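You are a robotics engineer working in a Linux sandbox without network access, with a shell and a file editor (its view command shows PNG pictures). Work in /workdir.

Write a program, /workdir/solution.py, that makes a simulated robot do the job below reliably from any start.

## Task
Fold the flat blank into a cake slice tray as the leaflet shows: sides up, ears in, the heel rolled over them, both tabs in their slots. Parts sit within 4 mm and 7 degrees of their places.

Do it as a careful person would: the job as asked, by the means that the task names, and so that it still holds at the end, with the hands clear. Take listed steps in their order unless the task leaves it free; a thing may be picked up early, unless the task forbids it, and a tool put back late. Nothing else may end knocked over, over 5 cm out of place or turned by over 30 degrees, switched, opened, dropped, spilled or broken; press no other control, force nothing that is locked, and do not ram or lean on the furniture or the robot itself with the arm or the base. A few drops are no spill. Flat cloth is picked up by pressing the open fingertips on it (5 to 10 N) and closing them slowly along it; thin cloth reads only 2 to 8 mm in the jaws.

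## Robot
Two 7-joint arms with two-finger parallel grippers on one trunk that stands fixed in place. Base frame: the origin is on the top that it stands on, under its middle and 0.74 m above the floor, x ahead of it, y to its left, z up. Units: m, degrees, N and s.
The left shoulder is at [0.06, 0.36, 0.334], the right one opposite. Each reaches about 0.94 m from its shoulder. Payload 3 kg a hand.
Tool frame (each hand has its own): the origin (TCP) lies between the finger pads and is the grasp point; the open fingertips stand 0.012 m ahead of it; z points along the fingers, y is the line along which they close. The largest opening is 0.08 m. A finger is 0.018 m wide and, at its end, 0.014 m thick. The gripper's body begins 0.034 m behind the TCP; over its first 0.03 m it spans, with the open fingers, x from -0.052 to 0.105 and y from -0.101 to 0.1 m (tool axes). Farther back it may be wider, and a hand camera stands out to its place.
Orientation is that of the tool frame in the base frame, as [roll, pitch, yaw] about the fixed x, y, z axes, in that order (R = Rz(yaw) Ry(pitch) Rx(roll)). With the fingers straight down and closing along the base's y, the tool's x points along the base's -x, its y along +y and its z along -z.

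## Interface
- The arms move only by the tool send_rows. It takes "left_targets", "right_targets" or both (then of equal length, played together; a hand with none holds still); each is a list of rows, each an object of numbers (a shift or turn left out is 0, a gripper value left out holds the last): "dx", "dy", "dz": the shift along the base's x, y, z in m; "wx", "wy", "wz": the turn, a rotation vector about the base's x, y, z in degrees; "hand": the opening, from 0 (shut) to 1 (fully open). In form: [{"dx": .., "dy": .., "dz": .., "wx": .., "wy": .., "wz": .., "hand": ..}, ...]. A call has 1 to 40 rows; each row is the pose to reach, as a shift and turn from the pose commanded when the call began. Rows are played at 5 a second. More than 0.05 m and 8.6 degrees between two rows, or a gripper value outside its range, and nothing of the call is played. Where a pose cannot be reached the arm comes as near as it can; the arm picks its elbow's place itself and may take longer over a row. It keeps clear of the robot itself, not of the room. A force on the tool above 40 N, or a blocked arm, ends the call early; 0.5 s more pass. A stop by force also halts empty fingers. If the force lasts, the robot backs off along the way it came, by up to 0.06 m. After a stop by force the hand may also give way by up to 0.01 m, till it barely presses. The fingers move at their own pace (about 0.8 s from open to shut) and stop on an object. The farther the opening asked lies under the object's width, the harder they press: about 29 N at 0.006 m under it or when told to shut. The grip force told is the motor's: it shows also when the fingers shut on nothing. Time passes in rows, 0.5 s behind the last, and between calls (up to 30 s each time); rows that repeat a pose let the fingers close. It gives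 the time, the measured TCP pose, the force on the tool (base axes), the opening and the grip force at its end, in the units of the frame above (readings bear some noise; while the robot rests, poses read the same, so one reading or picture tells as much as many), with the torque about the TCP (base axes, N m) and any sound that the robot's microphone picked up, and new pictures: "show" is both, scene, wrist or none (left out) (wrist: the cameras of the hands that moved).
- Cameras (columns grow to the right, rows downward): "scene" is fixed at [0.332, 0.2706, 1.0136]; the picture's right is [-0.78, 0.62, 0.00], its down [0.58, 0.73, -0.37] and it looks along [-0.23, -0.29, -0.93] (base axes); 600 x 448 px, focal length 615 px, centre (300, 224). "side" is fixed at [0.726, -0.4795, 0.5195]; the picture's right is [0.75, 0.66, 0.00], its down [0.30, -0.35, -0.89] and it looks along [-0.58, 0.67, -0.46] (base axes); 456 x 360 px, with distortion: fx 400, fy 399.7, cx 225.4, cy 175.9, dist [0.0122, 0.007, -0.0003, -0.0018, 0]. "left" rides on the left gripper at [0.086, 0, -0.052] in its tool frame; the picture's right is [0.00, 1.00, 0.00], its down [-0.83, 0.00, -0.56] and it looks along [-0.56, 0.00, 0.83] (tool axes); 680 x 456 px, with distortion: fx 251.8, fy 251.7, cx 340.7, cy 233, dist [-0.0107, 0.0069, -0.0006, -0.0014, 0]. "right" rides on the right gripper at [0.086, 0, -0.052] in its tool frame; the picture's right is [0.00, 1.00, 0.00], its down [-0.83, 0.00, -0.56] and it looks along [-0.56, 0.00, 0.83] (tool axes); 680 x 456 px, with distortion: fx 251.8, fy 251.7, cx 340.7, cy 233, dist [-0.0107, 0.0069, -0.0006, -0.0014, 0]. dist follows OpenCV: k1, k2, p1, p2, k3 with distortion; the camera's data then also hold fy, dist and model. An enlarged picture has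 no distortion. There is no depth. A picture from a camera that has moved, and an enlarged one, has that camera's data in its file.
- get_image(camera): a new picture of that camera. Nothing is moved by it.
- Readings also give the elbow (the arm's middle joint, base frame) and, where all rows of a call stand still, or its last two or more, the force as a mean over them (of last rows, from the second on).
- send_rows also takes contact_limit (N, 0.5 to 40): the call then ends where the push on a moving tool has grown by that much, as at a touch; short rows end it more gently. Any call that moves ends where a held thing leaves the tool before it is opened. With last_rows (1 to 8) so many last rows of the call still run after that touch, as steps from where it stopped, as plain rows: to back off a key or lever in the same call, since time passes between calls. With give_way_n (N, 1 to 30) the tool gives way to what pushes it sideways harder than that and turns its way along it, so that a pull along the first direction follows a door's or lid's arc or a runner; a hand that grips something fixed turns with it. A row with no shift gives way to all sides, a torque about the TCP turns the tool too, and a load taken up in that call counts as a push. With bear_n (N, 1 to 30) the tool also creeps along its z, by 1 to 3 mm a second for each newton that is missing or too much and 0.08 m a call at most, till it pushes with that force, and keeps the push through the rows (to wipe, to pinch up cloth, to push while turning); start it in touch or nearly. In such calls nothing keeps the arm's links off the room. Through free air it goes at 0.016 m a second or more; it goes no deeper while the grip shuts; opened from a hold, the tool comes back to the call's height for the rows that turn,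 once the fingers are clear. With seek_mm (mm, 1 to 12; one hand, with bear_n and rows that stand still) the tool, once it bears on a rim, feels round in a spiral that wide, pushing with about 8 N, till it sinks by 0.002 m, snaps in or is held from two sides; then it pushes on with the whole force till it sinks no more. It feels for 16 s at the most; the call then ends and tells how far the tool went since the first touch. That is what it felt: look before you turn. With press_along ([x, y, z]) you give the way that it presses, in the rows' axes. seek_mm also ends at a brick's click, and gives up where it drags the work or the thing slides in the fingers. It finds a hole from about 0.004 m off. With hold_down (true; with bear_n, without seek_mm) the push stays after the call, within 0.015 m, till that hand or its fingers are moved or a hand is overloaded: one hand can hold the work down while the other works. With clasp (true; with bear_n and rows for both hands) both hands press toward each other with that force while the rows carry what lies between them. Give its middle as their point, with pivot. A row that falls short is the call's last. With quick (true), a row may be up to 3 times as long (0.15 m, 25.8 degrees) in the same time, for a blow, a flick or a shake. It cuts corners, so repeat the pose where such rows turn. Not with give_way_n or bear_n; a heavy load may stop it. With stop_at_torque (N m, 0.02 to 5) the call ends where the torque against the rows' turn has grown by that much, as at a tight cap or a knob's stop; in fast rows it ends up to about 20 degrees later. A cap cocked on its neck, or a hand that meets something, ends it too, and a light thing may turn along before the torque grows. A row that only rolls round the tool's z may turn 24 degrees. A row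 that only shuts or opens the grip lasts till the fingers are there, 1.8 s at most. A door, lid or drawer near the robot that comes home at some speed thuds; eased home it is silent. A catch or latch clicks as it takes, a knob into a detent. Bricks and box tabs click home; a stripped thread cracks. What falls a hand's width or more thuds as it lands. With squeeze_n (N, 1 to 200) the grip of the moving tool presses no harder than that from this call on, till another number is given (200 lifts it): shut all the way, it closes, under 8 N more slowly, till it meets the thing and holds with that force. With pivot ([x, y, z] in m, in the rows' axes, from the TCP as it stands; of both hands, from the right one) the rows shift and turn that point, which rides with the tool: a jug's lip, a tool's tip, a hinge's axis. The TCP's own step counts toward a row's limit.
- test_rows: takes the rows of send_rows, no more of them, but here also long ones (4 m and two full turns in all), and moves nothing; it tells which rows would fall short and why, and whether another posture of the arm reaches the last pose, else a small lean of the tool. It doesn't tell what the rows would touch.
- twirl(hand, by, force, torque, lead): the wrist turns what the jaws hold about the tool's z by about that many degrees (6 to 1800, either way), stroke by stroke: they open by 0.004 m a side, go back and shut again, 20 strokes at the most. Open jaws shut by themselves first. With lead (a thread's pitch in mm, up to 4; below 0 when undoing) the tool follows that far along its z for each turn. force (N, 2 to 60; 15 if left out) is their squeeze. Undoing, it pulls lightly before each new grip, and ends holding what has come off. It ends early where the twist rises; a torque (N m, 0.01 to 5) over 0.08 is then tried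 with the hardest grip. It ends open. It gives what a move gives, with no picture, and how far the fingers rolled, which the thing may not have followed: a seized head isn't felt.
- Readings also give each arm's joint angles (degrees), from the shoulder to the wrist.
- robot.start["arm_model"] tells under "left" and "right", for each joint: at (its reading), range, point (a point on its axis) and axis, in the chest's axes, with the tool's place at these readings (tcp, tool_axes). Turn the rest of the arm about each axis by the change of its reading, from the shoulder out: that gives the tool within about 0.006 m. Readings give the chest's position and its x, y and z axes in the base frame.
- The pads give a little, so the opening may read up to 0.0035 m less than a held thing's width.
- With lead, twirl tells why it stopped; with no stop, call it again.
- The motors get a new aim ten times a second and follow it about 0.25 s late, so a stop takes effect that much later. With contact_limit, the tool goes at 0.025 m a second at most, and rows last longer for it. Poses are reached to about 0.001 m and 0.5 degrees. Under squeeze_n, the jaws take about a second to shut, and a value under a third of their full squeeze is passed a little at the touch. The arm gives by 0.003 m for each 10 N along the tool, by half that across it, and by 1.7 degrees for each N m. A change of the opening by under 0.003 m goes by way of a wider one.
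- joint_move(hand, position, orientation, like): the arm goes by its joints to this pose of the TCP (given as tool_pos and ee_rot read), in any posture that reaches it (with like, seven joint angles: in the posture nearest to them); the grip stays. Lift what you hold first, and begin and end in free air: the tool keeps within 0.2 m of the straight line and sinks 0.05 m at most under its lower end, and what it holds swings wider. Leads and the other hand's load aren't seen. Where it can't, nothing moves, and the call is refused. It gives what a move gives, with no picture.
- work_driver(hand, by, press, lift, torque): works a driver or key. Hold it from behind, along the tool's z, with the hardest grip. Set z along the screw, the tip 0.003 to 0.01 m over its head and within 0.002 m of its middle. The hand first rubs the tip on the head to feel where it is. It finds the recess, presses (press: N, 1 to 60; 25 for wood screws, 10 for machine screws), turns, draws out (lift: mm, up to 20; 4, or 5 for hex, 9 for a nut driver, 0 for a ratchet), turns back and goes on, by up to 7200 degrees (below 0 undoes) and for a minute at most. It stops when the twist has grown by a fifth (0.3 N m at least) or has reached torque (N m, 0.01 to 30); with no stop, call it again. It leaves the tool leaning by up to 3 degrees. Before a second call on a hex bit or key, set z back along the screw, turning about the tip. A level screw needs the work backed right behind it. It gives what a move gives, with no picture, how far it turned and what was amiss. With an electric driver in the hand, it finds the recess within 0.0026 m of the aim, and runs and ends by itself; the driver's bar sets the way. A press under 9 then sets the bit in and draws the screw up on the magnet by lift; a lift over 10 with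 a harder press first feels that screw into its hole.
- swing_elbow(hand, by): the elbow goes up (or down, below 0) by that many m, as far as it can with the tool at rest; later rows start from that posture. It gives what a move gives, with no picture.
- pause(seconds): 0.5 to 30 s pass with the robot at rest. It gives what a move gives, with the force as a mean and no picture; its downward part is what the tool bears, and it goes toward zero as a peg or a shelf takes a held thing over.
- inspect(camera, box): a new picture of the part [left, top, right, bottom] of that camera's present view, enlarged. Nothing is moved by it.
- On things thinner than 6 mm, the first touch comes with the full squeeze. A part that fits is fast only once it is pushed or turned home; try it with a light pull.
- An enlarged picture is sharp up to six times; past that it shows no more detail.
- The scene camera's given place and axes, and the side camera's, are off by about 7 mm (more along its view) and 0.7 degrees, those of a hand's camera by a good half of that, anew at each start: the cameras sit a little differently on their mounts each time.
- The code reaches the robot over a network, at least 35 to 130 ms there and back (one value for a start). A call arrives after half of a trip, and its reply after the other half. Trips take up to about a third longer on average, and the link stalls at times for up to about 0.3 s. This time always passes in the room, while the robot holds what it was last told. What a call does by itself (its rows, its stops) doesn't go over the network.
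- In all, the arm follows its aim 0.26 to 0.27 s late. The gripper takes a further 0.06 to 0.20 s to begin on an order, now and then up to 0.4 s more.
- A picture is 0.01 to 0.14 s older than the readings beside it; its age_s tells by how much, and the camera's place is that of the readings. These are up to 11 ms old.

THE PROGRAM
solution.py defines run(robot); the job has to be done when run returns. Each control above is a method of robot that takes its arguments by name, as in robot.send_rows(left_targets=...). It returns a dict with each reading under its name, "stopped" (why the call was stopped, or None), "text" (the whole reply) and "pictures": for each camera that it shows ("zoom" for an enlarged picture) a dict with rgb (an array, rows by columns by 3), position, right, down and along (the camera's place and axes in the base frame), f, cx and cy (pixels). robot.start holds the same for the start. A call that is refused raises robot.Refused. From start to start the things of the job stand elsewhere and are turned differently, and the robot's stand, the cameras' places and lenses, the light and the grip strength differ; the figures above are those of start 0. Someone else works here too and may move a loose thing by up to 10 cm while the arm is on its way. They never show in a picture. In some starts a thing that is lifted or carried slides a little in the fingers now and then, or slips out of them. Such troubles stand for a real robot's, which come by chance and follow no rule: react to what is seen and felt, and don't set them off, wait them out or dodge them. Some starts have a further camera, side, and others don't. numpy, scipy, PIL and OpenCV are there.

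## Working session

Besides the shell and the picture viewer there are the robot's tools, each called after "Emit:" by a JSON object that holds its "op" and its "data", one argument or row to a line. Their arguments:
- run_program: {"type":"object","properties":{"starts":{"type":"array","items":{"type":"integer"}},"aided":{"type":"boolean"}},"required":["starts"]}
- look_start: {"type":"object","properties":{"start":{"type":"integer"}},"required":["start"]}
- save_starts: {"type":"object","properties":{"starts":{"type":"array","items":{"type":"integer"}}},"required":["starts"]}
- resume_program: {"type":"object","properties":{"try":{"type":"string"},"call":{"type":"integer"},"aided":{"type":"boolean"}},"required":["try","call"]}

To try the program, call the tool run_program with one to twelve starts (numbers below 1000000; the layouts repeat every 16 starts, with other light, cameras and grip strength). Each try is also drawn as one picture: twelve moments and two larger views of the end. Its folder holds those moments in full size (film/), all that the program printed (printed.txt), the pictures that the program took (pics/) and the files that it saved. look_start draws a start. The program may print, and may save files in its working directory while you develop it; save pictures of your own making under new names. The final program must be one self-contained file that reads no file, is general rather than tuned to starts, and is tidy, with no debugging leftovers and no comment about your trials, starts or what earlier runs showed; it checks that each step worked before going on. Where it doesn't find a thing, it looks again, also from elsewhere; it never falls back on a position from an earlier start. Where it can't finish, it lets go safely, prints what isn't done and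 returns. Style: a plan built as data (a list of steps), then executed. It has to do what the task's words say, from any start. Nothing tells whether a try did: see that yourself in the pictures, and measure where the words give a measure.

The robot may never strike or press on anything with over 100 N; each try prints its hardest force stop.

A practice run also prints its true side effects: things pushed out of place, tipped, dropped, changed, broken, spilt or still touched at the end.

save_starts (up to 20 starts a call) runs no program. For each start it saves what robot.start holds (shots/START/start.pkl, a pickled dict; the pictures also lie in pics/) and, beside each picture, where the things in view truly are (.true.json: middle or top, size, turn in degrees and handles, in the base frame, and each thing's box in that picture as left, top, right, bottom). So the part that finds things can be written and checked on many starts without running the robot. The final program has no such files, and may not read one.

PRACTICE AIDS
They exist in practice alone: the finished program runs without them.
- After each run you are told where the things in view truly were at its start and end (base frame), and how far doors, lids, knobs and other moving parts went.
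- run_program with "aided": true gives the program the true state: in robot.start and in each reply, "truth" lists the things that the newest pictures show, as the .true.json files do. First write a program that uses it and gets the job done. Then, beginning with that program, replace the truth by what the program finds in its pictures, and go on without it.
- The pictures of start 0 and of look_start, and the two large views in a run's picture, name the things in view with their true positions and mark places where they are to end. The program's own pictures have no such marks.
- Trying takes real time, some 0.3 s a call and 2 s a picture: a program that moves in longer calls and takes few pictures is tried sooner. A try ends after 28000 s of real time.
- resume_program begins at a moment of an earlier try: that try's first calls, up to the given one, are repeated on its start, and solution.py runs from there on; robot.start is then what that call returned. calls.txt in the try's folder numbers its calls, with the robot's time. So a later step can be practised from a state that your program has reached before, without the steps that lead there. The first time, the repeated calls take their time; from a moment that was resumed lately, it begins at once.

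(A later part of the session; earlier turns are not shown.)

```bash
cd /workdir && cat src/h_job.py
```

```text
# ---------------------------------------------------------------- the job

PLACE = [.01, .01, 4]                               # how far the card's place may be off before a look
SIDES, EARS, FLAP_FOLDS = slice(0, 2), slice(2, 4), slice(4, 7)
KNOWN = 1e-3                                        # the doubt of a fold that has not been touched
CLEAR = .75                                         # the score of a sight that leaves no doubt
TABS = 2
SPRUNG = 57                                         # the angle that a creased side springs back to
CURLED = 70                                         # a flap that is bent more than this slips from under the knuckle
FLAP_SHAPES = ((0, 0, 0), (0, 14, 6), (10, 30, 7), (19, 47, 7), (32, 43, 8), (44, 50, 8), (48, 60, 25), (44, 50, 58),
               (18, 55, 40), (90, 90, 90))


class Job:
    def __init__(self, robot):
        self.rig = Rig(robot)
        self.room = Room(self.rig.arms)
        self.card = Card([.2, 0, 0])
        self.loose = np.full(7, KNOWN)              # how far each fold may be off before a look
        self.at_work = slice(0, 0), ()              # the folds that are being made, and the angles that they may be left at
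        self.gripping = None                        # the hand that pinches the sides at the tip
        self.setup = None
        self.rolling = ROLL_HEEL                    # the way on from where the heel wall has been raised
        self.clearest = .55                         # the score that a sight of the leaflet has to beat

    # ------------------------------------------------------------ moving the arms

    def postures(self):
        return {hand: self.rig.joints(hand) for hand in HANDS}

    def travel(self, hand, q):
        self.let_go(hand)
        self.rig.travel(self.room, self.card, hand, q)

    def send(self, hand, q):
        """Takes an arm to a posture; the other arm is parked first if there is no way past it."""
        try:
            self.travel(hand, q)
        except NoWay:
            self.travel(OTHER[hand], self.rig.arms[OTHER[hand]].parked)
            self.travel(hand, q)

    def park(self, hand):
        self.send(hand, self.rig.arms[hand].parked)

    def make_room(self, hand, track):
        other = OTHER[hand]
        if apart(self.rig.arms[hand].spheres(track), self.rig.arms[other].spheres(self.rig.joints(other))).min() < .035:
            self.park(other)

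    def take_up(self, hand, track):
        """Takes the arm to the first posture of a track; the other arm makes room for the whole track if it has to."""
        self.let_go(hand)
        self.make_room(hand, track)
        self.send(hand, track[0])

    def overlook(self, hand, height, earlier):
        """Takes a hand to where its camera sees the whole card, and notes that pose, which is unlike the earlier ones."""
        middle, now = moved(self.card.frame, Roads.MIDDLE[None])[0], self.rig.joints(hand)
        ahead, aside, bearing = grid(np.arange(-.03, .19, .035), np.arange(-.16, .17, .04), np.arange(0, 360, 30)).T
        frames = flat(0 * bearing + middle[0], middle[1], bearing) @ flat(ahead, aside, 0)
        owner, track, ease = tracks(self.room, hand, frames, [fingers(0, 0, height, 0)])
        if not len(owner):
            raise Trouble(f'the {hand} hand cannot get over the card')
        on_the_way = self.room.clear(self.rig.arms[hand].spheres(np.linspace(now, track[:, 0], 6)[1:]), hand).min(axis=0)
        value = 2 * ease + np.clip(on_the_way, -.01, .05) - .004 * np.abs(track[:, 0] - now) @ [1, 1, 1, 1, 1, 1, .2]
        value -= (.05 if earlier else .15) * np.hypot(ahead - .03, aside)[owner]
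        for T in earlier:
            value += 1.5e-4 * np.minimum(np.abs((bearing[owner] - yaw_of(T) + 180) % 360 - 180), 90)
            value += .12 * np.minimum(np.linalg.norm((frames[owner] - T)[:, :2, 3], axis=1), .16)
        self.take_up(hand, track[value.argmax()])
        earlier.append(self.rig.pose(hand))

    # ------------------------------------------------------------ looking

    def fixed_views(self):
        return [self.rig.view(camera) for camera in self.rig.mounts if camera not in HANDS]

    def measure(self, views, place=None, widely=False):
        """Fits the card to the views, widely also from other angles of the folds at work, and takes the best that they bear out.

        The first view is that of the hand that works next; the others may shift a little to agree with it.
        """
        best, (which, others) = (0,), self.at_work
        for angles in (None, *others) if widely else (None,):
            card, loose = Card(self.card.state[:3] if place is None else place, self.card.folds), self.loose.copy()
            if angles is not None:
                card.folds[which], loose[which] = angles, 12
            seen = views[:1] + [view.adrift() for view in views[1:]]
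            card, doubt, length, patches = fit(seen, card, np.r_[PLACE, loose], [view.mount for view in seen[1:]], (.001, .15))
            astray = stray(seen, card)
            value = patches * (1 - 10 * astray) + 10 * (angles is None)
            if value > best[0] and length > .1 and max(doubt[:3] / [.0015, .0015, .6]) < 1 and astray < .05:
                best = value, card, np.minimum(loose, np.maximum(doubt[3:] * 4, 2))
        if len(best) > 1:
            self.card, self.loose = best[1:]
        return len(best) > 1

    def seek(self, views):
        place, score = find_card(views, self.card)
        if score > .45:
            self.card.state[:3] = place
        return score > .45

    def sight(self, views, widely):
        """Measures the card where it is believed to be, else nearby, else wherever one of the views shows it."""
        if self.measure(views, widely=widely) or self.measure(views[:1], widely=True):
            return True
        return any(self.measure([view], find_card([view], self.card, nearby)[0], True) for nearby in (True, False) for view in views)

    def look(self, *hands, widely=False):
        if not self.sight([self.rig.view(hand) for hand in hands], widely):
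            raise Trouble('the card is not where it was')

    def look_around(self):
        """Finds the card wherever it lies: with the hands where they are, then with the fixed cameras and from elsewhere."""
        views, earlier = [self.rig.view(hand) for hand in HANDS], []
        for eye in HANDS * 2:
            if self.sight(views, True):
                return
            self.park(OTHER[eye])
            self.seek(self.fixed_views())
            self.overlook(eye, .19, earlier)
            views = [self.rig.view(eye)]
        if not self.sight(views, True):
            raise Trouble('the card is not to be seen')

    def watch_leaflet(self, views, least=0):
        """Notes where the leaflet stands; once that is known, only a clearer sight of it counts, nearby but at least so far off."""
        leaflet, score = find_leaflet(views)
        if score > self.clearest and (self.room.leaflet is None or least <= distance(leaflet, self.room.leaflet)[0] < .13):
            half, depth = Room.LEAFLET[:2]
            self.room.leaflet, self.clearest = leaflet, min(score, CLEAR)
            self.room.note_on_table(moved(leaflet, np.array([[depth, half, 0], [depth, -half, 0]])))
        return self.room.leaflet is not None

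    def scout(self):
        """Looks beside the arms: where the green top lies bare, they may go farther out. True if that gains room."""
        before = list(self.room.sides)
        for i, hand in enumerate(HANDS):
            self.park(hand)
            band = grid(np.arange(.26, .5, .01), np.arange(Room.SIDE, Room.WIDE + .03, .01) * (1, -1)[i], [0])
            if np.mean(self.rig.view(hand).green_at(band) > .8) > .97:
                self.room.sides[i] = Room.WIDE
        return self.room.sides != before

    def survey(self):
        """Finds the leaflet and the blank, from the fixed cameras and, failing that, from high over the table."""
        rig = self.rig
        for hand in HANDS:
            if rig.pose(hand)[2, 3] > HIGH + .05:
                rig.lift(hand, .32)
        views = self.fixed_views()
        for lookout in [(hand, facing) for facing in (180, 0) for hand in HANDS] + [None]:
            if self.watch_leaflet(views) & self.seek(views) or lookout is None:
                break
            hand, facing = lookout
            self.park(OTHER[hand])
            owner, track, ease = tracks(self.room, hand, flat(*grid([.2, .26], [-.06, 0, .06], [facing]).T), [fingers(0, 0, .31, 0)])
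            self.take_up(hand, track[(ease - .002 * np.abs(track[:, 0] - rig.joints(hand)).sum(axis=1)).argmax()])
            views = self.fixed_views() + [rig.view(hand)]
        if not self.seek(views):
            raise Trouble('the blank is not to be seen')
        if self.room.leaflet is None:
            raise Trouble('the leaflet is not to be seen, so the arms cannot keep clear of it')

    def calibrate(self):
        """Looks at the flat blank from three sides with each hand, and so finds how all the cameras really sit."""
        rig, views = self.rig, []
        for hand in HANDS:
            earlier = []
            for height in (.19, .12, .15):
                self.overlook(hand, height, earlier)
                views.append(rig.view(hand))
                if len(views) == 1:
                    self.seek(views)
        self.seek(views)
        fixed = self.fixed_views()
        mounts = list(rig.mounts.values())
        for mount in mounts:
            mount[:] = 0
        self.card = fit(views + fixed, self.card, np.r_[PLACE, self.loose], mounts, (.004, .4), (20, 12, 7, 3, 2, 2))[0]
        if max(stray([view], self.card) for view in views) > .03:
            self.survey()
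            raise Trouble('the blank did not lie still')
        self.watch_leaflet(views + fixed)
        self.clearest = CLEAR                       # from here on the arms hide parts of it
        self.room.note_on_table(moved(self.card.frame, self.card.dots()[:, :3]))

    # ------------------------------------------------------------ moving the card

    def pinch(self, hand):
        self.rig.jaws(hand, 0, squeeze_n=11)
        self.expect(SIDES, 90, 3)
        if not .009 < self.rig.gap(hand) < .026:
            raise Trouble(f'the sides are not between the fingers (gap {self.rig.gap(hand):.3f} m)')

    def enter(self, hand):
        """Takes the open fingers astride the tip, from the hover over the entry, or anew if the card has slid in them."""
        rig = self.rig
        off = np.linalg.inv(self.card.frame @ TIP_GRIP) @ rig.pose(hand)
        if self.gripping == hand and np.any(np.abs([*off[:2, 3], yaw_of(off)]) > [.0045, .006, 5]):
            self.let_go(hand)
            self.look(hand, OTHER[hand])
        if self.gripping == hand:
            return False
        rig.go(hand, *self.card.frame @ TIP_WAY.poses[:2], gap=OPEN)
        self.gripping = hand
        rig.go(hand, self.card.frame @ TIP_GRIP, step=.008)
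        return True

    def grip(self, hand):
        """Pinches the sides upright at the tip."""
        if self.enter(hand):
            self.pinch(hand)

    def pin(self, force):
        """Lays the tip hand on the top edges of the sides and presses; what it bears by friction alone would fade."""
        for _ in range(8):
            self.rig.press(self.gripping, force)
            if self.rig.pose(self.gripping)[2, 3] < RESTING + TIP:
                return
            self.rig.call('pause', seconds=1.5)
        raise Trouble('the tip hand does not come to rest on the sides')

    def let_go(self, hand):
        """Takes a hand off the card. The sides spring out against the open fingers, so these back off the tip first."""
        rig = self.rig
        if self.setup and hand == self.setup.heel and self.setup.ways is HEEL_WAYS:
            if .003 < rig.gap(hand) < .015:
                rig.jaws(hand, .03, squeeze_n=200)
            rig.lift(hand, HIGH)
            if rig.clicks < TABS and self.card.folds[4] > SPRUNG:
                self.expect(FLAP_FOLDS, .6 * self.card.folds[FLAP_FOLDS] - 7, 12)
        if self.gripping == hand:
            rig.unload(hand)
            rig.jaws(hand, OPEN, squeeze_n=200)
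            if rig.clicks < TABS:
                self.expect(SIDES, SPRUNG, 15)
                if self.card.folds[EARS].min() > 95:
                    self.expect(EARS, 88, 10)
            rig.lift(hand, .0195)
            rig.toward(hand, rig.pose(hand) @ np.linalg.inv(TIP_GRIP) @ TIP_ENTRY)
            self.gripping = None
        rig.lift(hand)

    def reach(self, hand, q, way, frames, approach):
        """How far along the frames the arm can take the card from each posture q, and leave it: track, frames passed, ease."""
        poses, n = np.array([*approach, *frames @ way.poses[-1]]), len(approach)
        tracks, eases = follow(self.room, hand, q, np.broadcast_to(poses, (len(q), *poses.shape)))
        for track, ease in zip(tracks, eases):
            passed = np.flatnonzero(ease[n:] > 0)
            leaving = frames[passed, None] @ np.array(dense(way.poses, .02)[-2::-1])
            passed = passed[follow(self.room, hand, track[n + passed], leaving)[1][:, -1] > 0]
            if passed.any():
                yield track[:n + passed[-1] + 1], frames[:passed[-1] + 1], ease[n + passed[-1]]

    def leg(self, frames, ways):
        """The hand and the handle that best take the card on along the frames: hand, way, track and the frames passed, or None."""
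        best = None
        for hand, way in itertools.product(HANDS, ways):
            arm, now, approach = self.rig.arms[hand], self.rig.joints(hand), frames[0] @ np.array(dense(way.poses, .04)[:-1])
            q = np.r_[arm.postures(approach[:1])[1], arm.solve(now[None], approach[0], 12)[0]]
            within = np.cumprod([distance(T, frames[0])[1] < way.swing for T in frames]).sum()
            for track, passed, ease in self.reach(hand, q, way, frames[:within], approach):
                value = (1 - way.flaw) * len(passed) / len(frames) + 15 * ease - .02 * np.abs(track[0] - now).sum()
                if not best or value > best[0]:
                    best = value, hand, way, track, passed
        return best and best[1:]

    def slide(self, hand, frames, **options):
        """Moves the hand that has hold of the card, so that the card goes through the frames."""
        grasp = np.linalg.inv(self.card.frame) @ self.rig.pose(hand)
        try:
            self.rig.go(hand, *frames[1:] @ grasp, **options)
        finally:
            self.card.put(self.rig.pose(hand) @ np.linalg.inv(grasp))

    def drag(self, hand, way, frames):
        """Presses the open fingers on the flap and slides the card through the frames."""
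        rig = self.rig
        rig.go(hand, *(self.card.frame @ shifted(way.poses[-1], z * Z) for z in (.03, .002)), gap=OPEN)
        rig.press(hand, 9)
        with suppress(Stopped):
            self.slide(hand, frames, step=.004, turn=2)
< truncated lines 287-307 >
...ry(hand, passed)
                return
            leg = self.leg(frames, handles)
            if leg:
                break
        else:
            raise Trouble('no hand can move the card from where it lies')
        hand, way, track, frames = leg
        self.let_go(OTHER[hand])
        self.make_room(hand, track)
        if self.gripping or np.abs(track[0] - rig.joints(hand)).max() > .3:
            self.take_up(hand, track)
        self.look(hand)
        if distance(self.card.frame, frames[0])[0] > .01:
            return
        if way is TIP_WAY:
            self.grip(hand)
            self.carry(hand, frames)
        else:
            self.drag(hand, way, frames)

    def handles(self):
        """The ways in which a hand can take hold of the card, folded as it is."""
        (left, right), flap = self.card.folds[SIDES], self.card.folds[FLAP_FOLDS].sum()
        usable = [([TIP_WAY], min(left, right) > 45), (ON_FLAP, flap < 13), (ON_CREASE, max(left, right) < 10),
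                  (ON_SIDE[1], left < 10), (ON_SIDE[-1], right < 10)]
        return [way for ways, there in usable if there for way in ways]

    def best_place(self, ways, following, roads):
        """The best setup that the card can be brought to; where that is cramped, the hands look for more room first."""
        frames, costs = np.r_[self.card.frame[None], roads.frames], np.r_[0, .003 + .012 * roads.costs(self.card.frame)[0]]
        goal = best_setup(self.room, self.card, ways, following, frames, costs, self.postures())
        if (not goal or goal.ease < .006) and self.scout():
            goal = best_setup(self.room, self.card, ways, following, frames, costs, self.postures())
        return goal

    def bring(self, ways, following):
        """Moves the card to a place where both hands can work along these ways, and gives the setup there."""
        def here():
            return best_setup(self.room, self.card, ways, following, self.card.frame[None], np.zeros(1), self.postures(), self.gripping)

        setup, handles = here(), self.handles()
        if setup and setup.merit >= (.012 if following else .007):
            return setup
        roads = Roads(self.room, self.card, [way.poses[-1] for way in handles])
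        goal = self.best_place(ways, following, roads)
        setup = here()
        for near in np.linspace(.002, .018, 40) if goal else ():
            if setup and (setup.merit > goal.merit - .003 or roads.way_length(self.card.frame, goal.frame) < near):
                break
            self.move_on(roads.routes(self.card.frame, goal.frame), handles)
            setup = here()
        if not setup:
            raise Trouble('the card does not get to a place where both hands can work')
        return setup

    def arrange(self, ways, following):
        """Has the card and both arms ready for these ways; a tip hand that is already in its place keeps its grip."""
        self.watch_leaflet(self.fixed_views(), .02)
        setup = self.bring(ways, following)
        keeps = np.array_equal(setup.postures[setup.tip], self.rig.joints(setup.tip))
        self.let_go(setup.heel)
        if keeps:
            self.travel(setup.heel, setup.postures[setup.heel])
        else:
            self.take_up(setup.tip, setup.postures[setup.tip][None])
            self.send(setup.heel, setup.postures[setup.heel])
            self.travel(setup.tip, setup.postures[setup.tip])
        self.look(setup.heel, setup.tip)
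        if max(np.divide(distance(self.card.frame, setup.frame), [.012, 6])) > 1:
            raise Trouble('the card is not where the hands expect it')
        self.setup = setup

    # ------------------------------------------------------------ folding

    def expect(self, which, angles, loose):
        self.card.folds[which], self.loose[which] = angles, loose

    def take_stations(self, ways, following=None):
        """Has both hands ready for these ways, the heel hand hovering, and the card freshly measured."""
        if not self.setup or self.setup.ways is not ways:
            self.arrange(ways, following)
        return self.setup.tip, self.setup.heel, self.setup.facing

    def hover(self):
        """Takes the heel hand up and back to where its way begins, and measures the card."""
        setup, start = self.setup, self.card.frame @ self.setup.way.poses[0]
        self.rig.lift(setup.heel, start[2, 3] - TIP)
        self.rig.go(setup.heel, start)
        self.look(setup.heel, setup.tip, widely=True)

    def pick_up_edge(self, hand, crease, facing, width, radius):
        """Lifts a flat panel by the friction of a finger's back on its edge, far enough to stay up a little."""
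        rig, inward = self.rig, crease[:3, 0]
        start = crease @ knuckle(facing, -width - .005, .075)
        rig.go(hand, start, gap=0)
        rig.skim(hand, start)
        rig.touch(hand, inward, 4.5, .012)
        for first, last, lean in ((0, 26, 0), (26, 54, 33)):
            t, here = np.radians(np.linspace(first, last, 23)), rig.pose(hand)
            arc = radius * (np.outer(np.cos(t[0]) - np.cos(t), inward) + np.outer(np.sin(t) - np.sin(t[0]), Z))
            way = inward * np.cos(np.radians(lean)) - Z * np.sin(np.radians(lean))
            rig.play(hand, [shifted(here, d) for d in arc[1:]], bear_n=4.5, press_along=way.tolist())
        rig.nudge(hand, -inward * .012 + Z * .004, step=.004)
        rig.go(hand, crease @ knuckle(facing, -width - .008, .05), step=.008)

    def fold_side(self, k):
        """Creases a side past upright, so that it stays up."""
        rig, i = self.rig, (1 - k) // 2
        tip, heel, _ = self.take_stations(SIDE_WAYS[k], SIDE_WAYS[-1] if k == 1 else None)
        self.at_work = i, (0, 20, 40, SPRUNG)
        over, hold = self.card.frame @ self.setup.way.poses
        rig.go(heel, over, shifted(hold, .002 * Z), gap=OPEN)
        rig.press(heel, 24)
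        rig.go(tip, self.card.frame @ side_crease(k) @ knuckle(90 * k, -WALL - .005, HOVER), gap=0)
        self.look(tip, heel)
        for _ in range(3):
            if distance(self.card.frame @ self.setup.way.poses[-1], hold)[0] > .008:
                raise Trouble('the blank has moved')
            if self.card.folds[i] < 14:
                self.expect(i, 18, 15)
                self.pick_up_edge(tip, self.card.frame @ side_crease(k), 90 * k, WALL, WALL)
                self.look(tip, heel, widely=True)
        if self.card.folds[i] < 14:
            raise Trouble('the side did not come up')
        crease, t = self.card.frame @ side_crease(k), np.radians(np.linspace(self.card.folds[i], 70, 8))
        edge = WALL * np.c_[-np.cos(t), np.sin(t)]
        way = np.r_[edge - np.c_[np.full(8, .001), np.linspace(min(.013, edge[0, 1] - .003), .008, 8)], [[0, .047], [.012, .045], [.02, .042]]]
        rig.go(tip, crease @ knuckle(90 * k, way[0, 0] - .005, way[0, 1]), step=.01)
        self.expect(i, 40, 25)
        rig.go(tip, *(crease @ knuckle(90 * k, u, z) for u, z in way), step=.003)
        rig.go(tip, *(crease @ knuckle(90 * k, u, z) for u, z in ((0, .047), (-.045, .05), (-.05, HOVER))), step=.01)
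        self.expect(i, SPRUNG, 15)
        self.hover()
        if self.card.folds[i] < 45:
            raise Trouble('the side does not stay up')

    def fold_ear(self, k):
        """With the sides held upright, turns an ear in till it nearly lies on its side, so that it stays across the heel."""
        rig, i = self.rig, 2 + (1 - k) // 2
        tip, heel, facing = self.take_stations(EARS_WAYS, HEEL_WAYS)
        self.at_work = i, (0, 30, 60, 90)
        self.grip(tip)
        self.pin(20)
        self.look(heel, tip)
        sweep = [self.card.frame @ T for T in ear_sweep(k, facing, np.arange(-15, 172, 6))]
        rig.go(heel, raised(sweep[0], .08), sweep[0], gap=OPEN)
        self.expect(i, 50, 40)
        rig.go(heel, *sweep[1:], *sweep[-3:14:-2])
        self.expect(i, 90, 10)
        self.hover()
        if self.card.folds[i] < 80:
            raise Trouble('the ear does not stay in')

    def raise_heel(self):
        """Swings the flap up over the ears; the sides lean out meanwhile, or the ears would bar the heel wall."""
        rig = self.rig
        tip, heel, facing = self.take_stations(HEEL_WAYS)
        self.at_work = FLAP_FOLDS, FLAP_SHAPES
        if self.enter(tip) and self.card.folds[4] < 8:
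            self.pinch(tip)
        rig.unload(tip)
        rig.jaws(tip, .044)
        rig.nudge(tip, .003 * Z)                    # the least friction on their top edges would keep the sides upright
        self.expect(SIDES, 68, 10)
        rig.press(tip, 15)
        self.look(heel, tip, widely=self.card.folds[FLAP_FOLDS].sum() > 13)
        for _ in range(3):
            if self.card.folds[FLAP_FOLDS].sum() < 13:
                self.expect(FLAP_FOLDS, (0, 12, 6), (2, 10, 4))
                self.pick_up_edge(heel, self.card.frame @ pose(TAB * Y), facing, FLAP, .065)
                self.look(heel, tip, widely=True)
        if self.card.folds[FLAP_FOLDS].sum() < 13:
            raise Trouble('the flap did not come up')
        if self.card.folds[SIDES].max() > 80:
            raise Trouble('the sides do not lean out')
        angle, curl = self.card.folds[4], self.card.folds[5:].sum()
        if curl < CURLED:
            raising, self.rolling = RAISE_HEEL, ROLL_HEEL
            rig.go(heel, *(self.card.frame @ knuckle(facing, -.13, z, v=TAB) for z in (.05, .007)), gap=0, step=.015)
        else:
            raising, self.rolling = catch_heel(angle), ROLL_CURLED
            rig.go(heel, self.card.frame @ knuckle(facing, *raising[0]), gap=OPEN, step=.015)
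        self.expect(FLAP_FOLDS, np.maximum(self.card.folds[FLAP_FOLDS], (25, 35, 8)), (25, 20, 8))
        rig.trace(heel, self.card.frame, facing, raising)
        self.expect(FLAP_FOLDS, np.maximum(self.card.folds[FLAP_FOLDS], (65, 76 * (curl < CURLED), 19)), (8, 8, 5))
        rig.nudge(tip, .013 * Z)
        self.pinch(tip)
        rig.jaws(tip, rig.gap(tip) + .0033)         # sides that lean in at all would bar the inner wall
        self.pin(18)
        self.expect(slice(0, 4), (88, 88, 106, 106), 3)
        self.look(heel, tip, widely=True)
        if self.card.folds[4] < 50:
            raise Trouble('the heel wall has not come up')

    def roll_heel(self):
        """Folds the inner wall down over the ears, and ends with the fingers astride the heel."""
        rig, heel, facing = self.rig, self.setup.heel, self.setup.facing
        rig.go(heel, self.card.frame @ knuckle(facing, *self.rolling[0]), step=.003)
        rig.trace(heel, self.card.frame, facing, self.rolling)
        self.expect(FLAP_FOLDS, (90, 104, 57), (2, 5, 8))

    def push_down(self):
        """Pushes the heel hand down, a little at a time, till the tabs have clicked home or it bears enough."""
        rig, heel = self.rig, self.setup.heel
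        for _ in range(12):
            if rig.clicks < TABS and rig.force(heel)[2] < 24:
                rig.nudge(heel, -.0012 * Z, jolts=1)
        rig.unload(heel)

    def set_tabs(self):
        """Pinches the inner wall flat and pushes it down till both tabs click.

        On their way in the tabs ride on the floor, so the wall has to rise a little: the hand rocks it up.
        """
        rig, heel, facing = self.rig, self.setup.heel, self.setup.facing
        rocking = [self.card.frame @ heel_pinch(facing, lean) for lean in (-3, -3, -3, -1.5, 0, 1.5, 3, 4, 2, 0, -1.5, -3)]
        rig.go(heel, self.card.frame @ heel_pinch(facing, -3, .004), step=.01)
        for squeeze in (16, 16, 16, 22, 30):
            if rig.clicks < TABS:
                rig.play(heel, rocking, 0, jolts=1, squeeze_n=squeeze)
                if .003 < rig.gap(heel) < .0075:
                    rig.jaws(heel, .0047, squeeze_n=200)        # a light pinch, in which the walls can slide
                    self.push_down()
        if not .003 < rig.gap(heel) < .009:
            raise Trouble(f'the inner wall does not lie against the heel wall (gap {rig.gap(heel):.4f} m)')
        rig.jaws(heel, .03, squeeze_n=200)
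        self.expect(FLAP_FOLDS, 90, 4)
        if rig.clicks < TABS:
            rig.lift(heel, .075)
            rig.go(heel, *(self.card.frame @ fingers(.0025, 0, WALL + z, facing) for z in (.012, .006)), gap=0)
            self.push_down()
        if rig.clicks < TABS:
            raise Trouble('the tabs do not click')
        self.expect(slice(0, 7), FOLDED, 4)

    def release(self):
        for hand in sorted(HANDS, key=lambda hand: hand == self.gripping):
            self.let_go(hand)
        for hand in HANDS:
            self.rig.lift(hand, HIGH)
        self.look_around()

    def verify(self):
        if np.max(FOLDED - self.card.folds) > 12:
            raise Trouble('the tray springs open')

    def retire(self):
        for hand in HANDS:
            self.park(hand)

    def recover(self, trouble):
        """After trouble: both hands off the card, and the card measured anew."""
        if isinstance(trouble, Trouble) and trouble.balked:
            arm = self.rig.arms[trouble.balked[0]]
            arm.balked = np.vstack([arm.balked, trouble.balked[1]])
        self.withdraw()
        self.setup = None
        if self.room.leaflet is not None:
            self.look_around()

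    def withdraw(self):
        for hand in sorted(HANDS, key=lambda hand: hand == self.gripping):
            try:
                self.let_go(hand)
            except Trouble as trouble:
                print('letting go:', trouble)


# What is done, by which method with which arguments, and how many steps to go back after trouble.
PLAN = [('find the blank and the leaflet', Job.survey, (), 0),
        ('measure the blank and the cameras', Job.calibrate, (), 0),
        ('fold the left side up', Job.fold_side, (1,), 0),
        ('fold the right side up', Job.fold_side, (-1,), 0),
        ('turn the left ear in', Job.fold_ear, (1,), 0),
        ('turn the right ear in', Job.fold_ear, (-1,), 0),
        ('raise the heel wall', Job.raise_heel, (), 0),
        ('roll the heel over the ears', Job.roll_heel, (), 1),
        ('press the tabs into their slots', Job.set_tabs, (), 2),
        ('take the hands off', Job.release, (), 0),
        ('see that the tray holds', Job.verify, (), 4),
        ('put the arms away', Job.retire, (), 0)]
ATTEMPTS = 5


def run(robot):
    job, troubles, at, last = Job(robot), [0] * len(PLAN), 0, None
    while at < len(PLAN):
        name, step, arguments, back = PLAN[at]
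        try:
            if last:
                job.recover(last)
            step(job, *arguments)
            at, last = at + 1, None
        except Exception as trouble:
            print(f'{name}: {trouble}')
            troubles[at] += 1
            if troubles[at] == ATTEMPTS:
                break
            at, last = at - back, trouble
    else:
        print('the tray is folded')
        return
    job.withdraw()
    print('not done:', '; '.join(entry[0] for entry in PLAN[at:]))
```

```bash
cd /workdir && sed -n 280,312p src/h_job.py; cat src/b_arm.py
```

```text
    def drag(self, hand, way, frames):
        """Presses the open fingers on the flap and slides the card through the frames."""
        rig = self.rig
        rig.go(hand, *(self.card.frame @ shifted(way.poses[-1], z * Z) for z in (.03, .002)), gap=OPEN)
        rig.press(hand, 9)
        with suppress(Stopped):
            self.slide(hand, frames, step=.004, turn=2)
        rig.lift(hand)
        self.look(hand)

    def carry(self, hand, frames):
        """Slides the tray through the frames by its tip; if it slides in the fingers, they let go and look."""
        self.rig.unload(hand)
        gap = self.rig.gap(hand)
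        self.slide(hand, frames, step=.012, turn=3, carrying=True)
        if abs(self.rig.gap(hand) - gap) > .002:
            self.let_go(hand)
            self.look(hand)

    def move_on(self, routes, handles):
        """Takes the card some way along the first route that it can go, by the hand that holds it or else by the best handle."""
        rig = self.rig
        for frames in routes:
            hand = self.gripping
            for track, passed, _ in self.reach(hand, rig.joints(hand)[None], TIP_WAY, frames, []) if hand else ():
                self.make_room(hand, track)
                if self.gripping:
                    self.carry(hand, passed)
                return
            leg = self.leg(frames, handles)
            if leg:
                break
        else:

# ---------------------------------------------------------------- the arms and the room

def chain(*capsules):
    """Spheres (x, y, z, r) along capsules (one end, other end, r)."""
    spheres = []
    for a, b, r in capsules:
        n = int(np.ceil(np.linalg.norm(np.subtract(b, a)) / r)) + 1
        spheres += [[*p, r] for p in np.linspace(a, b, n)]
    return np.array(spheres)


def placed(T, spheres):
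    P = moved(T, spheres[:, :3])
    return np.concatenate([P, np.broadcast_to(spheres[:, 3:], P.shape[:-1] + (1,))], axis=-1)


def apart(A, B):
    """Least distance between two sets of spheres, for each leading index."""
    a, b = A[..., :3], B[..., :3]
    square = (a * a).sum(-1)[..., :, None] + (b * b).sum(-1)[..., None, :] - 2 * a @ np.swapaxes(b, -1, -2)
    return (np.sqrt(np.maximum(square, 0)) - A[..., :, None, 3] - B[..., None, :, 3]).min(axis=(-1, -2))


def off_capsules(spheres, capsules):
    least = np.inf
    for a, b, r in capsules:
        d, e = spheres[..., :3] - a, np.subtract(b, a)
        d = d - np.clip(d @ e / (e @ e), 0, 1)[..., None] * e
        least = np.minimum(least, (np.sqrt((d * d).sum(-1)) - spheres[..., 3]).min(-1) - r)
    return least


HAND = chain(((0, 0, -.15), (0, 0, -.135), .045), ((0, -.07, -.128), (0, .07, -.128), .025),
             ((0, -.082, -.056), (0, .082, -.056), .023), ((0, -.08, -.09), (0, .08, -.09), .025),
             ((-.036, 0, -.06), (-.036, 0, -.072), .02), ((.045, 0, -.088), (.06, 0, -.082), .015),
             ((.089, 0, -.069), (.089, 0, -.069), .02), ((0, -.045, -.005), (0, .045, -.005), .016))
POLE = (((0, 0, .01), (0, 0, .04), .05), ((-.07, 0, .1), (.05, 0, .1), .03), ((-.08, 0, .09), (-.08, 0, .1), .036),
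        ((0, 0, .1), (-.18, 0, .85), .022), ((-.12, 0, .88), (-.08, 0, .88), .06))


class Arm:
    """Kinematics and outline of one arm; q is an array (..., 7) of joint angles in radians."""

    def __init__(self, model, chest, hand):
        self.at = np.radians(model['at'])
        self.lo, self.hi = np.radians(np.array(model['range']).T)
        self.points = np.array(model['point']) + chest
        self.axes = np.array([unit(a) for a in model['axis']])
        self.skew = np.cross(np.eye(3), self.axes[:, None])
        self.tool = pose(np.array(model['tcp']) + chest, Rotation.from_matrix(np.array(model['tool_axes']).T).as_matrix())
        s, (x, y, _) = -1 if hand == 'left' else 1, self.points[0]
        upright = {1: chain(((0, -.078, 0), (0, .078, 0), .06), ((0, 0, .06), (0, 0, .22), .06)),
                   2: chain(((.04, .015 * s, .27), (.0825, .03 * s, .316), .06)),
                   3: chain(((.0825, -.06, .316), (.0825, .06, .316), .055), ((.055, -.02 * s, .35), (0, 0, .42), .056)),
                   4: chain(((0, .01 * s, .48), (0, .01 * s, .48), .056), ((0, .04 * s, .52), (0, .08 * s, .59), .038),
                            ((0, .085 * s, .62), (0, .08 * s, .7), .046)),
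                   5: chain(((0, .04 * s, .7), (0, 0, .7), .05), ((-.044, 0, .7), (-.044, 0, .7), .048),
                            ((-.088, 0, .675), (-.088, 0, .76), .046))}
        zero = self.links(np.zeros(7))
        self.parts = {k: placed(np.linalg.inv(zero[k]) @ pose(self.points[0]), S) for k, S in upright.items()}
        self.parts[6] = placed(self.tool, HAND)
        self.upper, self.wrist = (sum(len(self.parts[k]) for k in range(1, last)) for last in (3, 5))
        self.stand = (((x - .08, y, -.04), (x - .02, y, -.04), .094), ((x - .04, y, .06), (x, y, .06), .1),
                      ((x, y, .08), (x, y, .3), .068))
        self.foot = (((x, y, 0), (x, y, .12), .111), ((x - .1, y, .06), (x, y, .06), .11))     # no hand is let in here
        self.shoulder = (((x, y - .08, .334), (x, y + .08, .334), .074),)
        self.balked = np.zeros((0, 7))              # postures that the robot would not take or go on from
        self.inward = unit([.5, s, 0])
        self.library = self.gather()
        self.parked = self.solve(np.radians([[0, -30, 0, 130, 0, 70, 0]]), pose([.4, y, .47], rot(Y, 180)), 30)[0][0]

    def links(self, q):
        d = (q - self.at)[..., None, None]
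        R = np.eye(3) + np.sin(d) * self.skew + (1 - np.cos(d)) * (self.skew @ self.skew)
        E = np.zeros(q.shape + (4, 4))
        E[..., :3, :3], E[..., 3, 3] = R, 1
        E[..., :3, 3] = self.points - (R @ self.points[..., None])[..., 0]
        for i in range(1, 7):
            E[..., i, :, :] = E[..., i - 1, :, :] @ E[..., i, :, :]
        return E

    def place(self, q):
        return self.links(q)[..., 6, :, :] @ self.tool

    def spheres(self, q):
        E = self.links(q)
        return np.concatenate([placed(E[..., k, :, :], S) for k, S in self.parts.items()], axis=-2)

    def margin(self, q):
        return np.degrees(np.minimum(q - self.lo, self.hi - q).min(axis=-1))

    def solve(self, q, T, rounds=6):
        """The least joint motion from each q (n, 7) to its pose T, as the rows move the arm, and whether it gets there."""
        q, T = q.copy(), np.broadcast_to(T, (len(q), 4, 4))
        busy = np.arange(len(q))
        for i in range(rounds + 1):
            if not len(busy):
                break
            E = self.links(q[busy])
            C = E[:, 6] @ self.tool
            turn = Rotation.from_matrix(T[busy, :3, :3] @ C[:, :3, :3].transpose(0, 2, 1)).as_rotvec()
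            e = np.c_[T[busy, :3, 3] - C[:, :3, 3], turn]
            off = np.linalg.norm(e, axis=1) > 5e-4
            busy, E, C, e = busy[off], E[off], C[off], e[off]
            if i < rounds:
                a = (E[..., :3, :3] @ self.axes[..., None])[..., 0]
                p = (E[..., :3, :3] @ self.points[..., None])[..., 0] + E[..., :3, 3]
                J = np.concatenate([np.cross(a, C[:, None, :3, 3] - p), a], axis=2)
                d = (J @ np.linalg.solve(J.transpose(0, 2, 1) @ J + 1e-5 * np.eye(6), e[..., None]))[..., 0]
                d *= np.minimum(1, .4 / (np.abs(d).max(axis=1, keepdims=True) + 1e-9))
                q[busy] = np.clip(q[busy] + d, self.lo, self.hi)
        return q, ~np.isin(np.arange(len(q)), busy)

    def gather(self):
        """Clearly different postures with the fingers down near the table, for each distance from the shoulder."""
        library, random = {}, np.random.default_rng(0)
        for d in (.17, .2, .23, .26, .29, .33, .4, .48, .58):
            T = pose(self.points[0] * [1, 1, 0] + self.inward * d + .03 * Z, rot(X, 180))
            seeds = self.lo + (self.hi - self.lo) * random.uniform(.05, .95, (700, 7))
            q, there = self.solve(np.r_[seeds, seeds], np.repeat([T, T @ flat(0, 0, 180)], len(seeds), axis=0), 30)
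            q, found = q[there & (q[:, 1] > 0)], []
            ease = np.minimum(q - self.lo, self.hi - q)[:, 1:6].min(axis=1)
            for p in q[np.argsort(-ease)][:np.sum(ease > .05)]:
                if all(np.abs(p - other)[1:6].max() > .3 for other in found):
                    found.append(p)
            library[d] = np.array(found).reshape(-1, 7)
        return library

    def postures(self, T):
        """Postures that reach the poses T (n, 4, 4): for each the index of its pose, and the postures."""
        def bearing(T):
            d = T[..., :3, 3] - self.points[0]
            return np.arctan2(d[..., 1], d[..., 0])

        radii = np.array(list(self.library))
        nearest = np.abs(np.linalg.norm((T[:, :3, 3] - self.points[0])[:, :2], axis=1)[:, None] - radii).argmin(axis=1)
        owner = np.concatenate([[i] * len(self.library[radii[k]]) for i, k in enumerate(nearest)]).astype(int)
        q = np.vstack([self.library[radii[k]] for k in nearest])
        q[:, 0] += (bearing(T[owner]) - bearing(self.place(q))) * self.axes[0, 2]
        q[:, 6] -= np.radians(yaw_of(T[owner]) - yaw_of(self.place(q))) * np.sign(self.axes[6] @ self.tool[:3, 2])
        q[:, [0, 6]] = (q[:, [0, 6]] + np.pi) % (2 * np.pi) - np.pi
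        within = self.margin(q) > -5
        q, there = self.solve(q[within], T[owner[within]])
        return owner[within][there], q[there]


class Room:
    """What the arms and the card have to keep clear of."""

    LEAFLET = (.21, .193, .265, np.radians(30))     # half width, depth, height, lean
    SIDE, REAR, FRONT = .5, -.2, .52                # walls may stand this near
    WIDE = .6                                       # no arm goes farther to the side

    def __init__(self, arms):
        self.arms = arms
        self.leaflet = None                         # the middle of its front edge, x pointing behind it
        self.sides = [self.SIDE] * 2                # there is room at least this far to the left and to the right
        self.table = [-.04, .12]                    # the table reaches at least from and to these x

    def note_on_table(self, P):
        self.table = [min(self.table[0], P[:, 0].min()), max(self.table[1], P[:, 0].max())]

    def on_table(self, P):
        return np.minimum(P[..., 0] - self.table[0], self.table[1] - P[..., 0]).min(-1)

    def off_leaflet(self, S):
        half, depth, height, lean = self.LEAFLET
        if self.leaflet is None:
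            return (S[..., 2] - S[..., 3]).min(-1) - height
        P = (S[..., :3] - self.leaflet[:3, 3]) @ self.leaflet[:3, :3]
        face = np.maximum(P @ [-np.cos(lean), 0, np.sin(lean)], np.maximum(P[..., 2] - height, P[..., 0] - depth))
        side = np.abs(P[..., 1]) - half
        return (np.where((face > 0) & (side > 0), np.hypot(face, side), np.maximum(face, side)) - S[..., 3]).min(-1) - .003

    def gaps(self, S, hand=None):
        """Distances from the spheres of that whole arm, of either hand (True) or of the card to the leaflet, each wall and the robot."""
        x, y, _, r = np.moveaxis(S[..., 4 * (hand in HANDS):, :], -1, 0)
        walls = [(gap - r).min(-1) for gap in (x - self.REAR, max(self.FRONT, self.table[1]) - x, self.sides[0] - y, self.sides[1] + y)]
        robot = off_capsules(S, POLE)
        for name, arm in self.arms.items():
            if name == hand:
                robot = np.min([robot, off_capsules(S[..., arm.upper:, :], arm.stand + arm.foot),
                                apart(S[..., :arm.upper, :], S[..., arm.wrist:, :]) - .045], axis=0)
            else:
                robot = np.minimum(robot, off_capsules(S, arm.stand + (arm.foot + arm.shoulder if hand else ())))
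        return [self.off_leaflet(S), *walls, robot]

    def clear(self, S, hand=None):
        return np.min(self.gaps(S, hand), axis=0)
```

```bash
cd /workdir && cat src/f_plan.py src/a_geometry.py
```

```text
# ---------------------------------------------------------------- planning

ENOUGH = .02        # ease: clearance in m, with 6 degrees to a joint's limit counting as 0.01; more than this gains nothing
ONE_MORE_MOVE = .008


def follow(room, hand, q, poses):
    """Joint angles (n, K, 7) from the postures q along the poses (n, K, 4, 4), and the least ease so far (0: failed)."""
    arm = room.arms[hand]
    track, ease = np.zeros(poses.shape[:2] + (7,)), np.zeros(poses.shape[:2])
    alive, least = np.arange(len(q)), np.full(len(q), ENOUGH)
    for k in range(poses.shape[1]):
        if not len(alive):
            break
        p, there = arm.solve(q, poses[alive, k])
        least = np.minimum(least, np.minimum(room.clear(arm.spheres(p), hand), (arm.margin(p) - 3) / 600))
        least = np.minimum(least, (np.abs(p[:, None] - arm.balked).max(axis=2).min(axis=1, initial=np.inf) - .06) / 50)
        good = there & (np.abs(p - q).max(axis=1) < .6) & (least > 0)
        alive, q, least = alive[good], p[good], least[good]
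        track[alive, k], ease[alive, k] = q, least
    return track, ease


def tracks(room, hand, frames, way):
    """All the ways in which the arm can follow a way given in each of the frames: frame's index, joint angles, ease."""
    poses = frames[:, None] @ np.array(dense(way, .05, 20))
    free = np.flatnonzero(room.clear(placed(poses, HAND), True).min(axis=1) > 0)
    owner, q = room.arms[hand].postures(poses[free, 0]) if len(free) else (free, np.zeros((0, 7)))
    track, ease = follow(room, hand, q, poses[free[owner]])
    done = ease[:, -1] > 0
    return free[owner][done], track[done], ease[done, -1]


def worth(ease):
    """What a margin is worth: little room counts the more against a choice."""
    return ease - 1.5 * np.maximum(.008 - ease, 0)


def choices(room, hand, frames, ways, now, holding=False):
    """For each frame in which the arm can go one of the ways, its best few choices: ease, cost, way, postures on it."""
    found = {}
    for way in ways:
        for i, track, ease in zip(*tracks(room, hand, frames, way.poses)):
            cost = way.flaw + 3e-4 * np.abs(track[0] - now).sum() + .006 * holding
            found.setdefault(i, []).append((ease, cost, way, track[np.linspace(0, len(track) - 1, 8).round().astype(int)]))
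    if holding:
        leaving = room.arms[hand].place(now) @ np.linalg.inv(TIP_GRIP) @ np.array(dense(TIP_WAY.poses[::-1], .05))
        ease = follow(room, hand, now[None], leaving[None])[1]
        found.setdefault(0, []).append((ease[0, -1], 0, ways[0], np.tile(now, (8, 1))))
    return {i: sorted(some, key=lambda choice: choice[1] - worth(choice[0]))[:8] for i, some in found.items()}


class Setup:
    """The place of the card, which hand works at its tip, the heel hand's way, and the postures that both begin in."""

    def __init__(self, ways, frame, tip, way, postures, ease, merit):
        self.ways, self.frame, self.way, self.postures, self.ease, self.merit = ways, frame, way, postures, ease, merit
        self.tip, self.heel, self.facing = tip, OTHER[tip], way.facing


def setups(room, ways, frames, limits, floors, now, gripping=None):
    """The best setup in each frame that has one of more merit than its floor; limits is the ease of the card itself."""
    best, floors, n = {}, floors.copy(), -len(HAND)
    for tip, toward in (('left', 1), ('right', -1)):
        heel, own = OTHER[tip], np.flatnonzero(frames[:, 1, 0] * toward > -.4)
        at_tip = choices(room, tip, frames[own], ways[0], now[tip], gripping == tip and len(own) == 1)
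        own, at_tip = own[list(at_tip)], list(at_tip.values())
        for j, at_heel in choices(room, heel, frames[own], ways[1], now[heel]).items():
            i = own[j]
            pairs = [(min(a[0], b[0], limits[i]), a[1] + b[1], b[2], a[3], b[3]) for a in at_tip[j] for b in at_heel]
            for ease, cost, way, tip_track, heel_track in sorted(pairs, key=lambda pair: pair[1] - worth(pair[0])):
                if worth(ease) - cost <= floors[i]:
                    break
                A, B = room.arms[tip].spheres(tip_track), room.arms[heel].spheres(heel_track)
                A, hand, B = A[:, :n].reshape(-1, 4), A[:, n:].reshape(-1, 4), (B.reshape(-1, 4), B[:, :n].reshape(-1, 4))
                between = min(apart(A, B[0]), apart(hand, B[1]))    # the ways themselves keep the hands apart
                cost += max(.025 - between, 0)
                if between > .013 and ease > 0 and worth(ease) - cost > floors[i]:
                    floors[i] = worth(ease) - cost
                    best[i] = Setup(ways, frames[i], tip, way, {tip: tip_track[0], heel: heel_track[0]}, ease, floors[i])
    return best


def best_setup(room, card, ways, following, frames, costs, now, gripping=None):
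    """The setup of most merit, less its cost, where the card lies (the first frame) or in another; None if there is none.

    A place that also serves the following ways saves moving the card once more; one where no hand can move it is a trap.
    """
    def trap(frame):
        return ways[2] and not any((tracks(room, hand, frame[None], way.poses)[2] > .003).any() for way in ways[2] for hand in HANDS)

    limits = np.minimum(room.clear(placed(frames, card.dots())), room.on_table(moved(frames, PANELS[0][0]))) + .012
    limits[0] += .008                               # the card lies there already
    order = np.array([i for i in np.argsort(costs) if limits[i] > .004], int)
    best, value = None, -1
    for batch in np.array_split(order, len(order) // 150 + 1):
        if not len(batch) or value > ENOUGH - costs[batch[0]] - .004:
            break
        found = setups(room, ways, frames[batch], limits[batch], value + costs[batch], now, gripping)
        batch, found = batch[list(found)], list(found.values())
        if following and found:
            floors = np.array([setup.merit - ONE_MORE_MOVE for setup in found])
            later = setups(room, following, frames[batch], limits[batch], floors, found[floors.argmax()].postures)
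            for j, setup in enumerate(found):
                setup.merit = min(setup.merit, later[j].merit) if j in later else floors[j]
        for i, setup in zip(batch, found):
            if setup.merit - costs[i] > value and not trap(setup.frame):
                best, value = setup, setup.merit - costs[i]
    return best


class Roads:
    """The ways along which the card can slide over the table, on a grid of places of its middle."""

    RANGES = np.arange(-.08, .45, .02), np.arange(-.3, .31, .02), np.arange(0, 360, 10)
    MIDDLE = np.array([.03, 0, 0])
    SWING = np.radians(.15)                         # m of way that a degree of turn counts as

    def __init__(self, room, card, spots):
        self.frames = flat(*grid(*self.RANGES).T) @ pose(-self.MIDDLE)
        gap = np.zeros(len(self.frames))
        for part in np.array_split(np.arange(len(gap)), 10):
            T = self.frames[part]
            S = placed(T, card.dots())
            hand = np.max([room.clear(placed(T @ spot, HAND), True) for spot in spots], axis=0)
            leaflet, table = room.off_leaflet(S), room.on_table(moved(T, PANELS[0][0]))
            gap[part] = np.min([room.clear(S) + .012, leaflet * 3, leaflet + .002, hand, table + .01], axis=0)
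        toll = 1 + (np.maximum(.022 - gap, 0) / .008) ** 2
        shape = [len(r) for r in self.RANGES]
        cell = grid(*map(np.arange, shape))
        edges = []
        for step in grid(*[(-1, 0, 1)] * 3)[14:]:
            a = np.flatnonzero(((cell + step >= 0) & (cell + step < shape))[:, :2].all(axis=1))
            b = np.ravel_multi_index((cell[a] + step).T, shape, mode='wrap')
            edges.append((np.linalg.norm(step * [.02, .02, 10 * self.SWING]) * (toll[a] + toll[b]) / 2, a, b))
        length, a, b = map(np.concatenate, zip(*edges))
        self.graph = coo_matrix((length, (a, b)), shape=(len(gap),) * 2).tocsr()

    def way_length(self, A, B):
        turn = (yaw_of(A) - yaw_of(B) + 180) % 360 - 180
        return np.hypot(np.linalg.norm(moved(A - B, self.MIDDLE[None])[..., 0, :], axis=-1), turn * self.SWING)

    def costs(self, frame):
        """For each place, the cost of the way from frame, and the place before it on that way."""
        return dijkstra(self.graph, False, self.way_length(self.frames, frame).argmin(), True)

    def routes(self, frame, goal):
        """The best way from frame toward goal, in steps; and then short ways in all directions, the most promising first."""
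        (cost, before), off = self.costs(goal), self.way_length(self.frames, frame)
        way = [off.argmin()]
        while before[way[-1]] >= 0:
            way.append(before[way[-1]])
        yield np.array(dense([frame, *self.frames[way[1:-1]], goal], .02, 8)[:16])
        for i in sorted(np.flatnonzero((off > .012) & (off < .05)), key=lambda i: cost[i]):
            yield np.array(dense([frame, self.frames[i]], .02, 8))


def joint_route(room, card, hand, start, goal, other, seed):
    """Postures from start to goal between which the arm can go straight, clear of the room, the card and the other arm."""
    arm, obstacles = room.arms[hand], (room.arms[OTHER[hand]].spheres(other), placed(card.frame, card.dots()))

    def gaps(q):
        S = arm.spheres(q)
        return np.stack(room.gaps(S, hand) + [apart(S, O) for O in obstacles] + [(S[..., 2] - S[..., 3]).min(-1) - .05], axis=-1)

    def line(a, b):
        return np.linspace(a, b, int(np.abs(b - a).max() / .04) + 2)

    def free(q):
        """Where an end is tighter than is wanted, the way has to gain room as it leaves that end."""
        need = (at_ends + np.abs(q[:, None] - ends).max(axis=-1)[..., None] * wanted * 2).min(axis=1) - .001
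        return (gaps(q) >= np.minimum(need, wanted)).all(axis=-1)

    def advance(tree, toward):
        """Grows the tree toward a posture as far as it is free; True if it gets there."""
        nearest = min(tree, key=lambda way: np.abs(way[-1] - toward).sum())
        q = line(nearest[-1], toward)
        blocked = np.flatnonzero(~free(q))
        if not len(blocked) or blocked[0] > 2:
            tree.append(nearest + [q[blocked[0] - 2 if len(blocked) else -1]])
        return not len(blocked)

    def shortened(way):
        for _ in range(40):
            (a, b), (s, t) = np.sort(random.choice(len(way) - 1, 2, replace=False)), random.uniform(size=2)
            p, q = way[a] + s * (way[a + 1] - way[a]), way[b] + t * (way[b + 1] - way[b])
            if free(line(p, q)).all():
                way = way[:a + 1] + [p, q] + way[b + 1:]
        kept = [0]
        while kept[-1] < len(way) - 1:
            kept.append(next((j for j in range(len(way) - 1, kept[-1] + 1, -1) if free(line(way[kept[-1]], way[j])).all()), kept[-1] + 1))
        return [way[j] for j in kept]

    ends, random = np.array([start, goal]), np.random.default_rng(seed)
    at_ends = gaps(ends)
    if not seed and np.abs(goal - start).max() < .8 and (gaps(line(start, goal)) > np.minimum(at_ends.min(axis=0), .015) - .002).all():
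        return [start, goal]
    low, high = np.maximum(ends.min(axis=0) - .7, arm.lo + .1), np.minimum(ends.max(axis=0) + .7, arm.hi - .1)
    for wanted in np.outer([1, .5, .25], [.03, .01, .01, .01, .01, .015, .035, .02, .02]):
        if not seed and free(line(start, goal)).all():
            return [start, goal]
        trees, found = ([[start]], [[goal]]), []
        for i in range(800):
            grown, rest = trees if i % 2 else trees[::-1]
            advance(grown, random.uniform(low, high))
            if len(grown) > 1 and advance(rest, grown[-1][-1]):
                found.append(shortened(trees[0][-1] + trees[1][-1][-2::-1]))
                trees = [[start]], [[goal]]
                if len(found) == 4:
                    break
        if found:
            return min(found, key=lambda way: np.abs(np.diff(way, axis=0)).sum())
    raise NoWay(f'the {hand} arm has no free way', (hand, goal))
"""Folds the flat blank into a cake slice tray.

One hand holds the card down while the other lifts and creases each side. Then the tip hand pinches both
sides upright, and the heel hand turns the ears in, rolls the heel over them and presses the tabs home.
The blank's frame: origin in the middle of the heel crease, u toward the tip, v to the left, z up.
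"""
import copy
import itertools
import re
from contextlib import suppress

import cv2
import numpy as np
from scipy.ndimage import gaussian_filter1d
from scipy.signal import find_peaks
from scipy.sparse import coo_matrix
from scipy.sparse.csgraph import dijkstra
from scipy.spatial.transform import Rotation

HANDS = ('left', 'right')
OTHER = {'left': 'right', 'right': 'left'}
X, Y, Z = np.eye(3)


class Trouble(Exception):
    """A step did not come out as it should; balked is the hand and the posture, if the robot would not go there."""

    def __init__(self, text, balked=None):
        super().__init__(text)
        self.balked = balked


class Stopped(Trouble):
    """A move was stopped on its way."""


class NoWay(Trouble):
    """A move could not be begun."""


# ---------------------------------------------------------------- poses

def unit(v):
    return np.asarray(v, float) / np.linalg.norm(v)


def rot(axis, degrees):
    return Rotation.from_rotvec(unit(axis) * np.radians(degrees)).as_matrix()


def pose(p, R=np.eye(3)):
    T = np.eye(4)
    T[:3, :3], T[:3, 3] = R, p
    return T


def flat(x, y, yaw):
    """One pose on the table, or many."""
    T = np.zeros(np.shape(x) + (4, 4)) + np.eye(4)
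    c, s = np.cos(np.radians(yaw)), np.sin(np.radians(yaw))
    T[..., 0, 0], T[..., 0, 1], T[..., 1, 0], T[..., 1, 1], T[..., 0, 3], T[..., 1, 3] = c, -s, s, c, x, y
    return T


def grid(*ranges):
    return np.stack(np.meshgrid(*ranges, indexing='ij'), axis=-1).reshape(-1, len(ranges))


def yaw_of(T):
    return np.degrees(np.arctan2(T[..., 1, 0], T[..., 0, 0]))


def about(point, axis, degrees):
    R = rot(axis, degrees)
    return pose(point - R @ point, R)


def shifted(T, d):
    return pose(d) @ T


def moved(T, points):
    """Points (n, 3) carried by one pose or by each of many."""
    return points @ np.swapaxes(T[..., :3, :3], -1, -2) + T[..., None, :3, 3]


def turn_between(A, B):
    return Rotation.from_matrix(B[:3, :3] @ A[:3, :3].T).as_rotvec()


def distance(A, B):
    return np.linalg.norm(A[:3, 3] - B[:3, 3]), np.degrees(np.linalg.norm(turn_between(A, B)))


def dense(poses, step=.03, turn=8):
    """The straight way through the poses, in steps of at most that length and turn."""
    way = [poses[0]]
    for A, B in zip(poses, poses[1:]):
        d, a = distance(A, B)
        n = max(1, int(np.ceil(max(d / step, a / turn) - 1e-9)))
        way += [pose(A[:3, 3] + (B - A)[:3, 3] * i / n, Rotation.from_rotvec(turn_between(A, B) * i / n).as_matrix() @ A[:3, :3])
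                for i in range(1, n + 1)]
    return way
```

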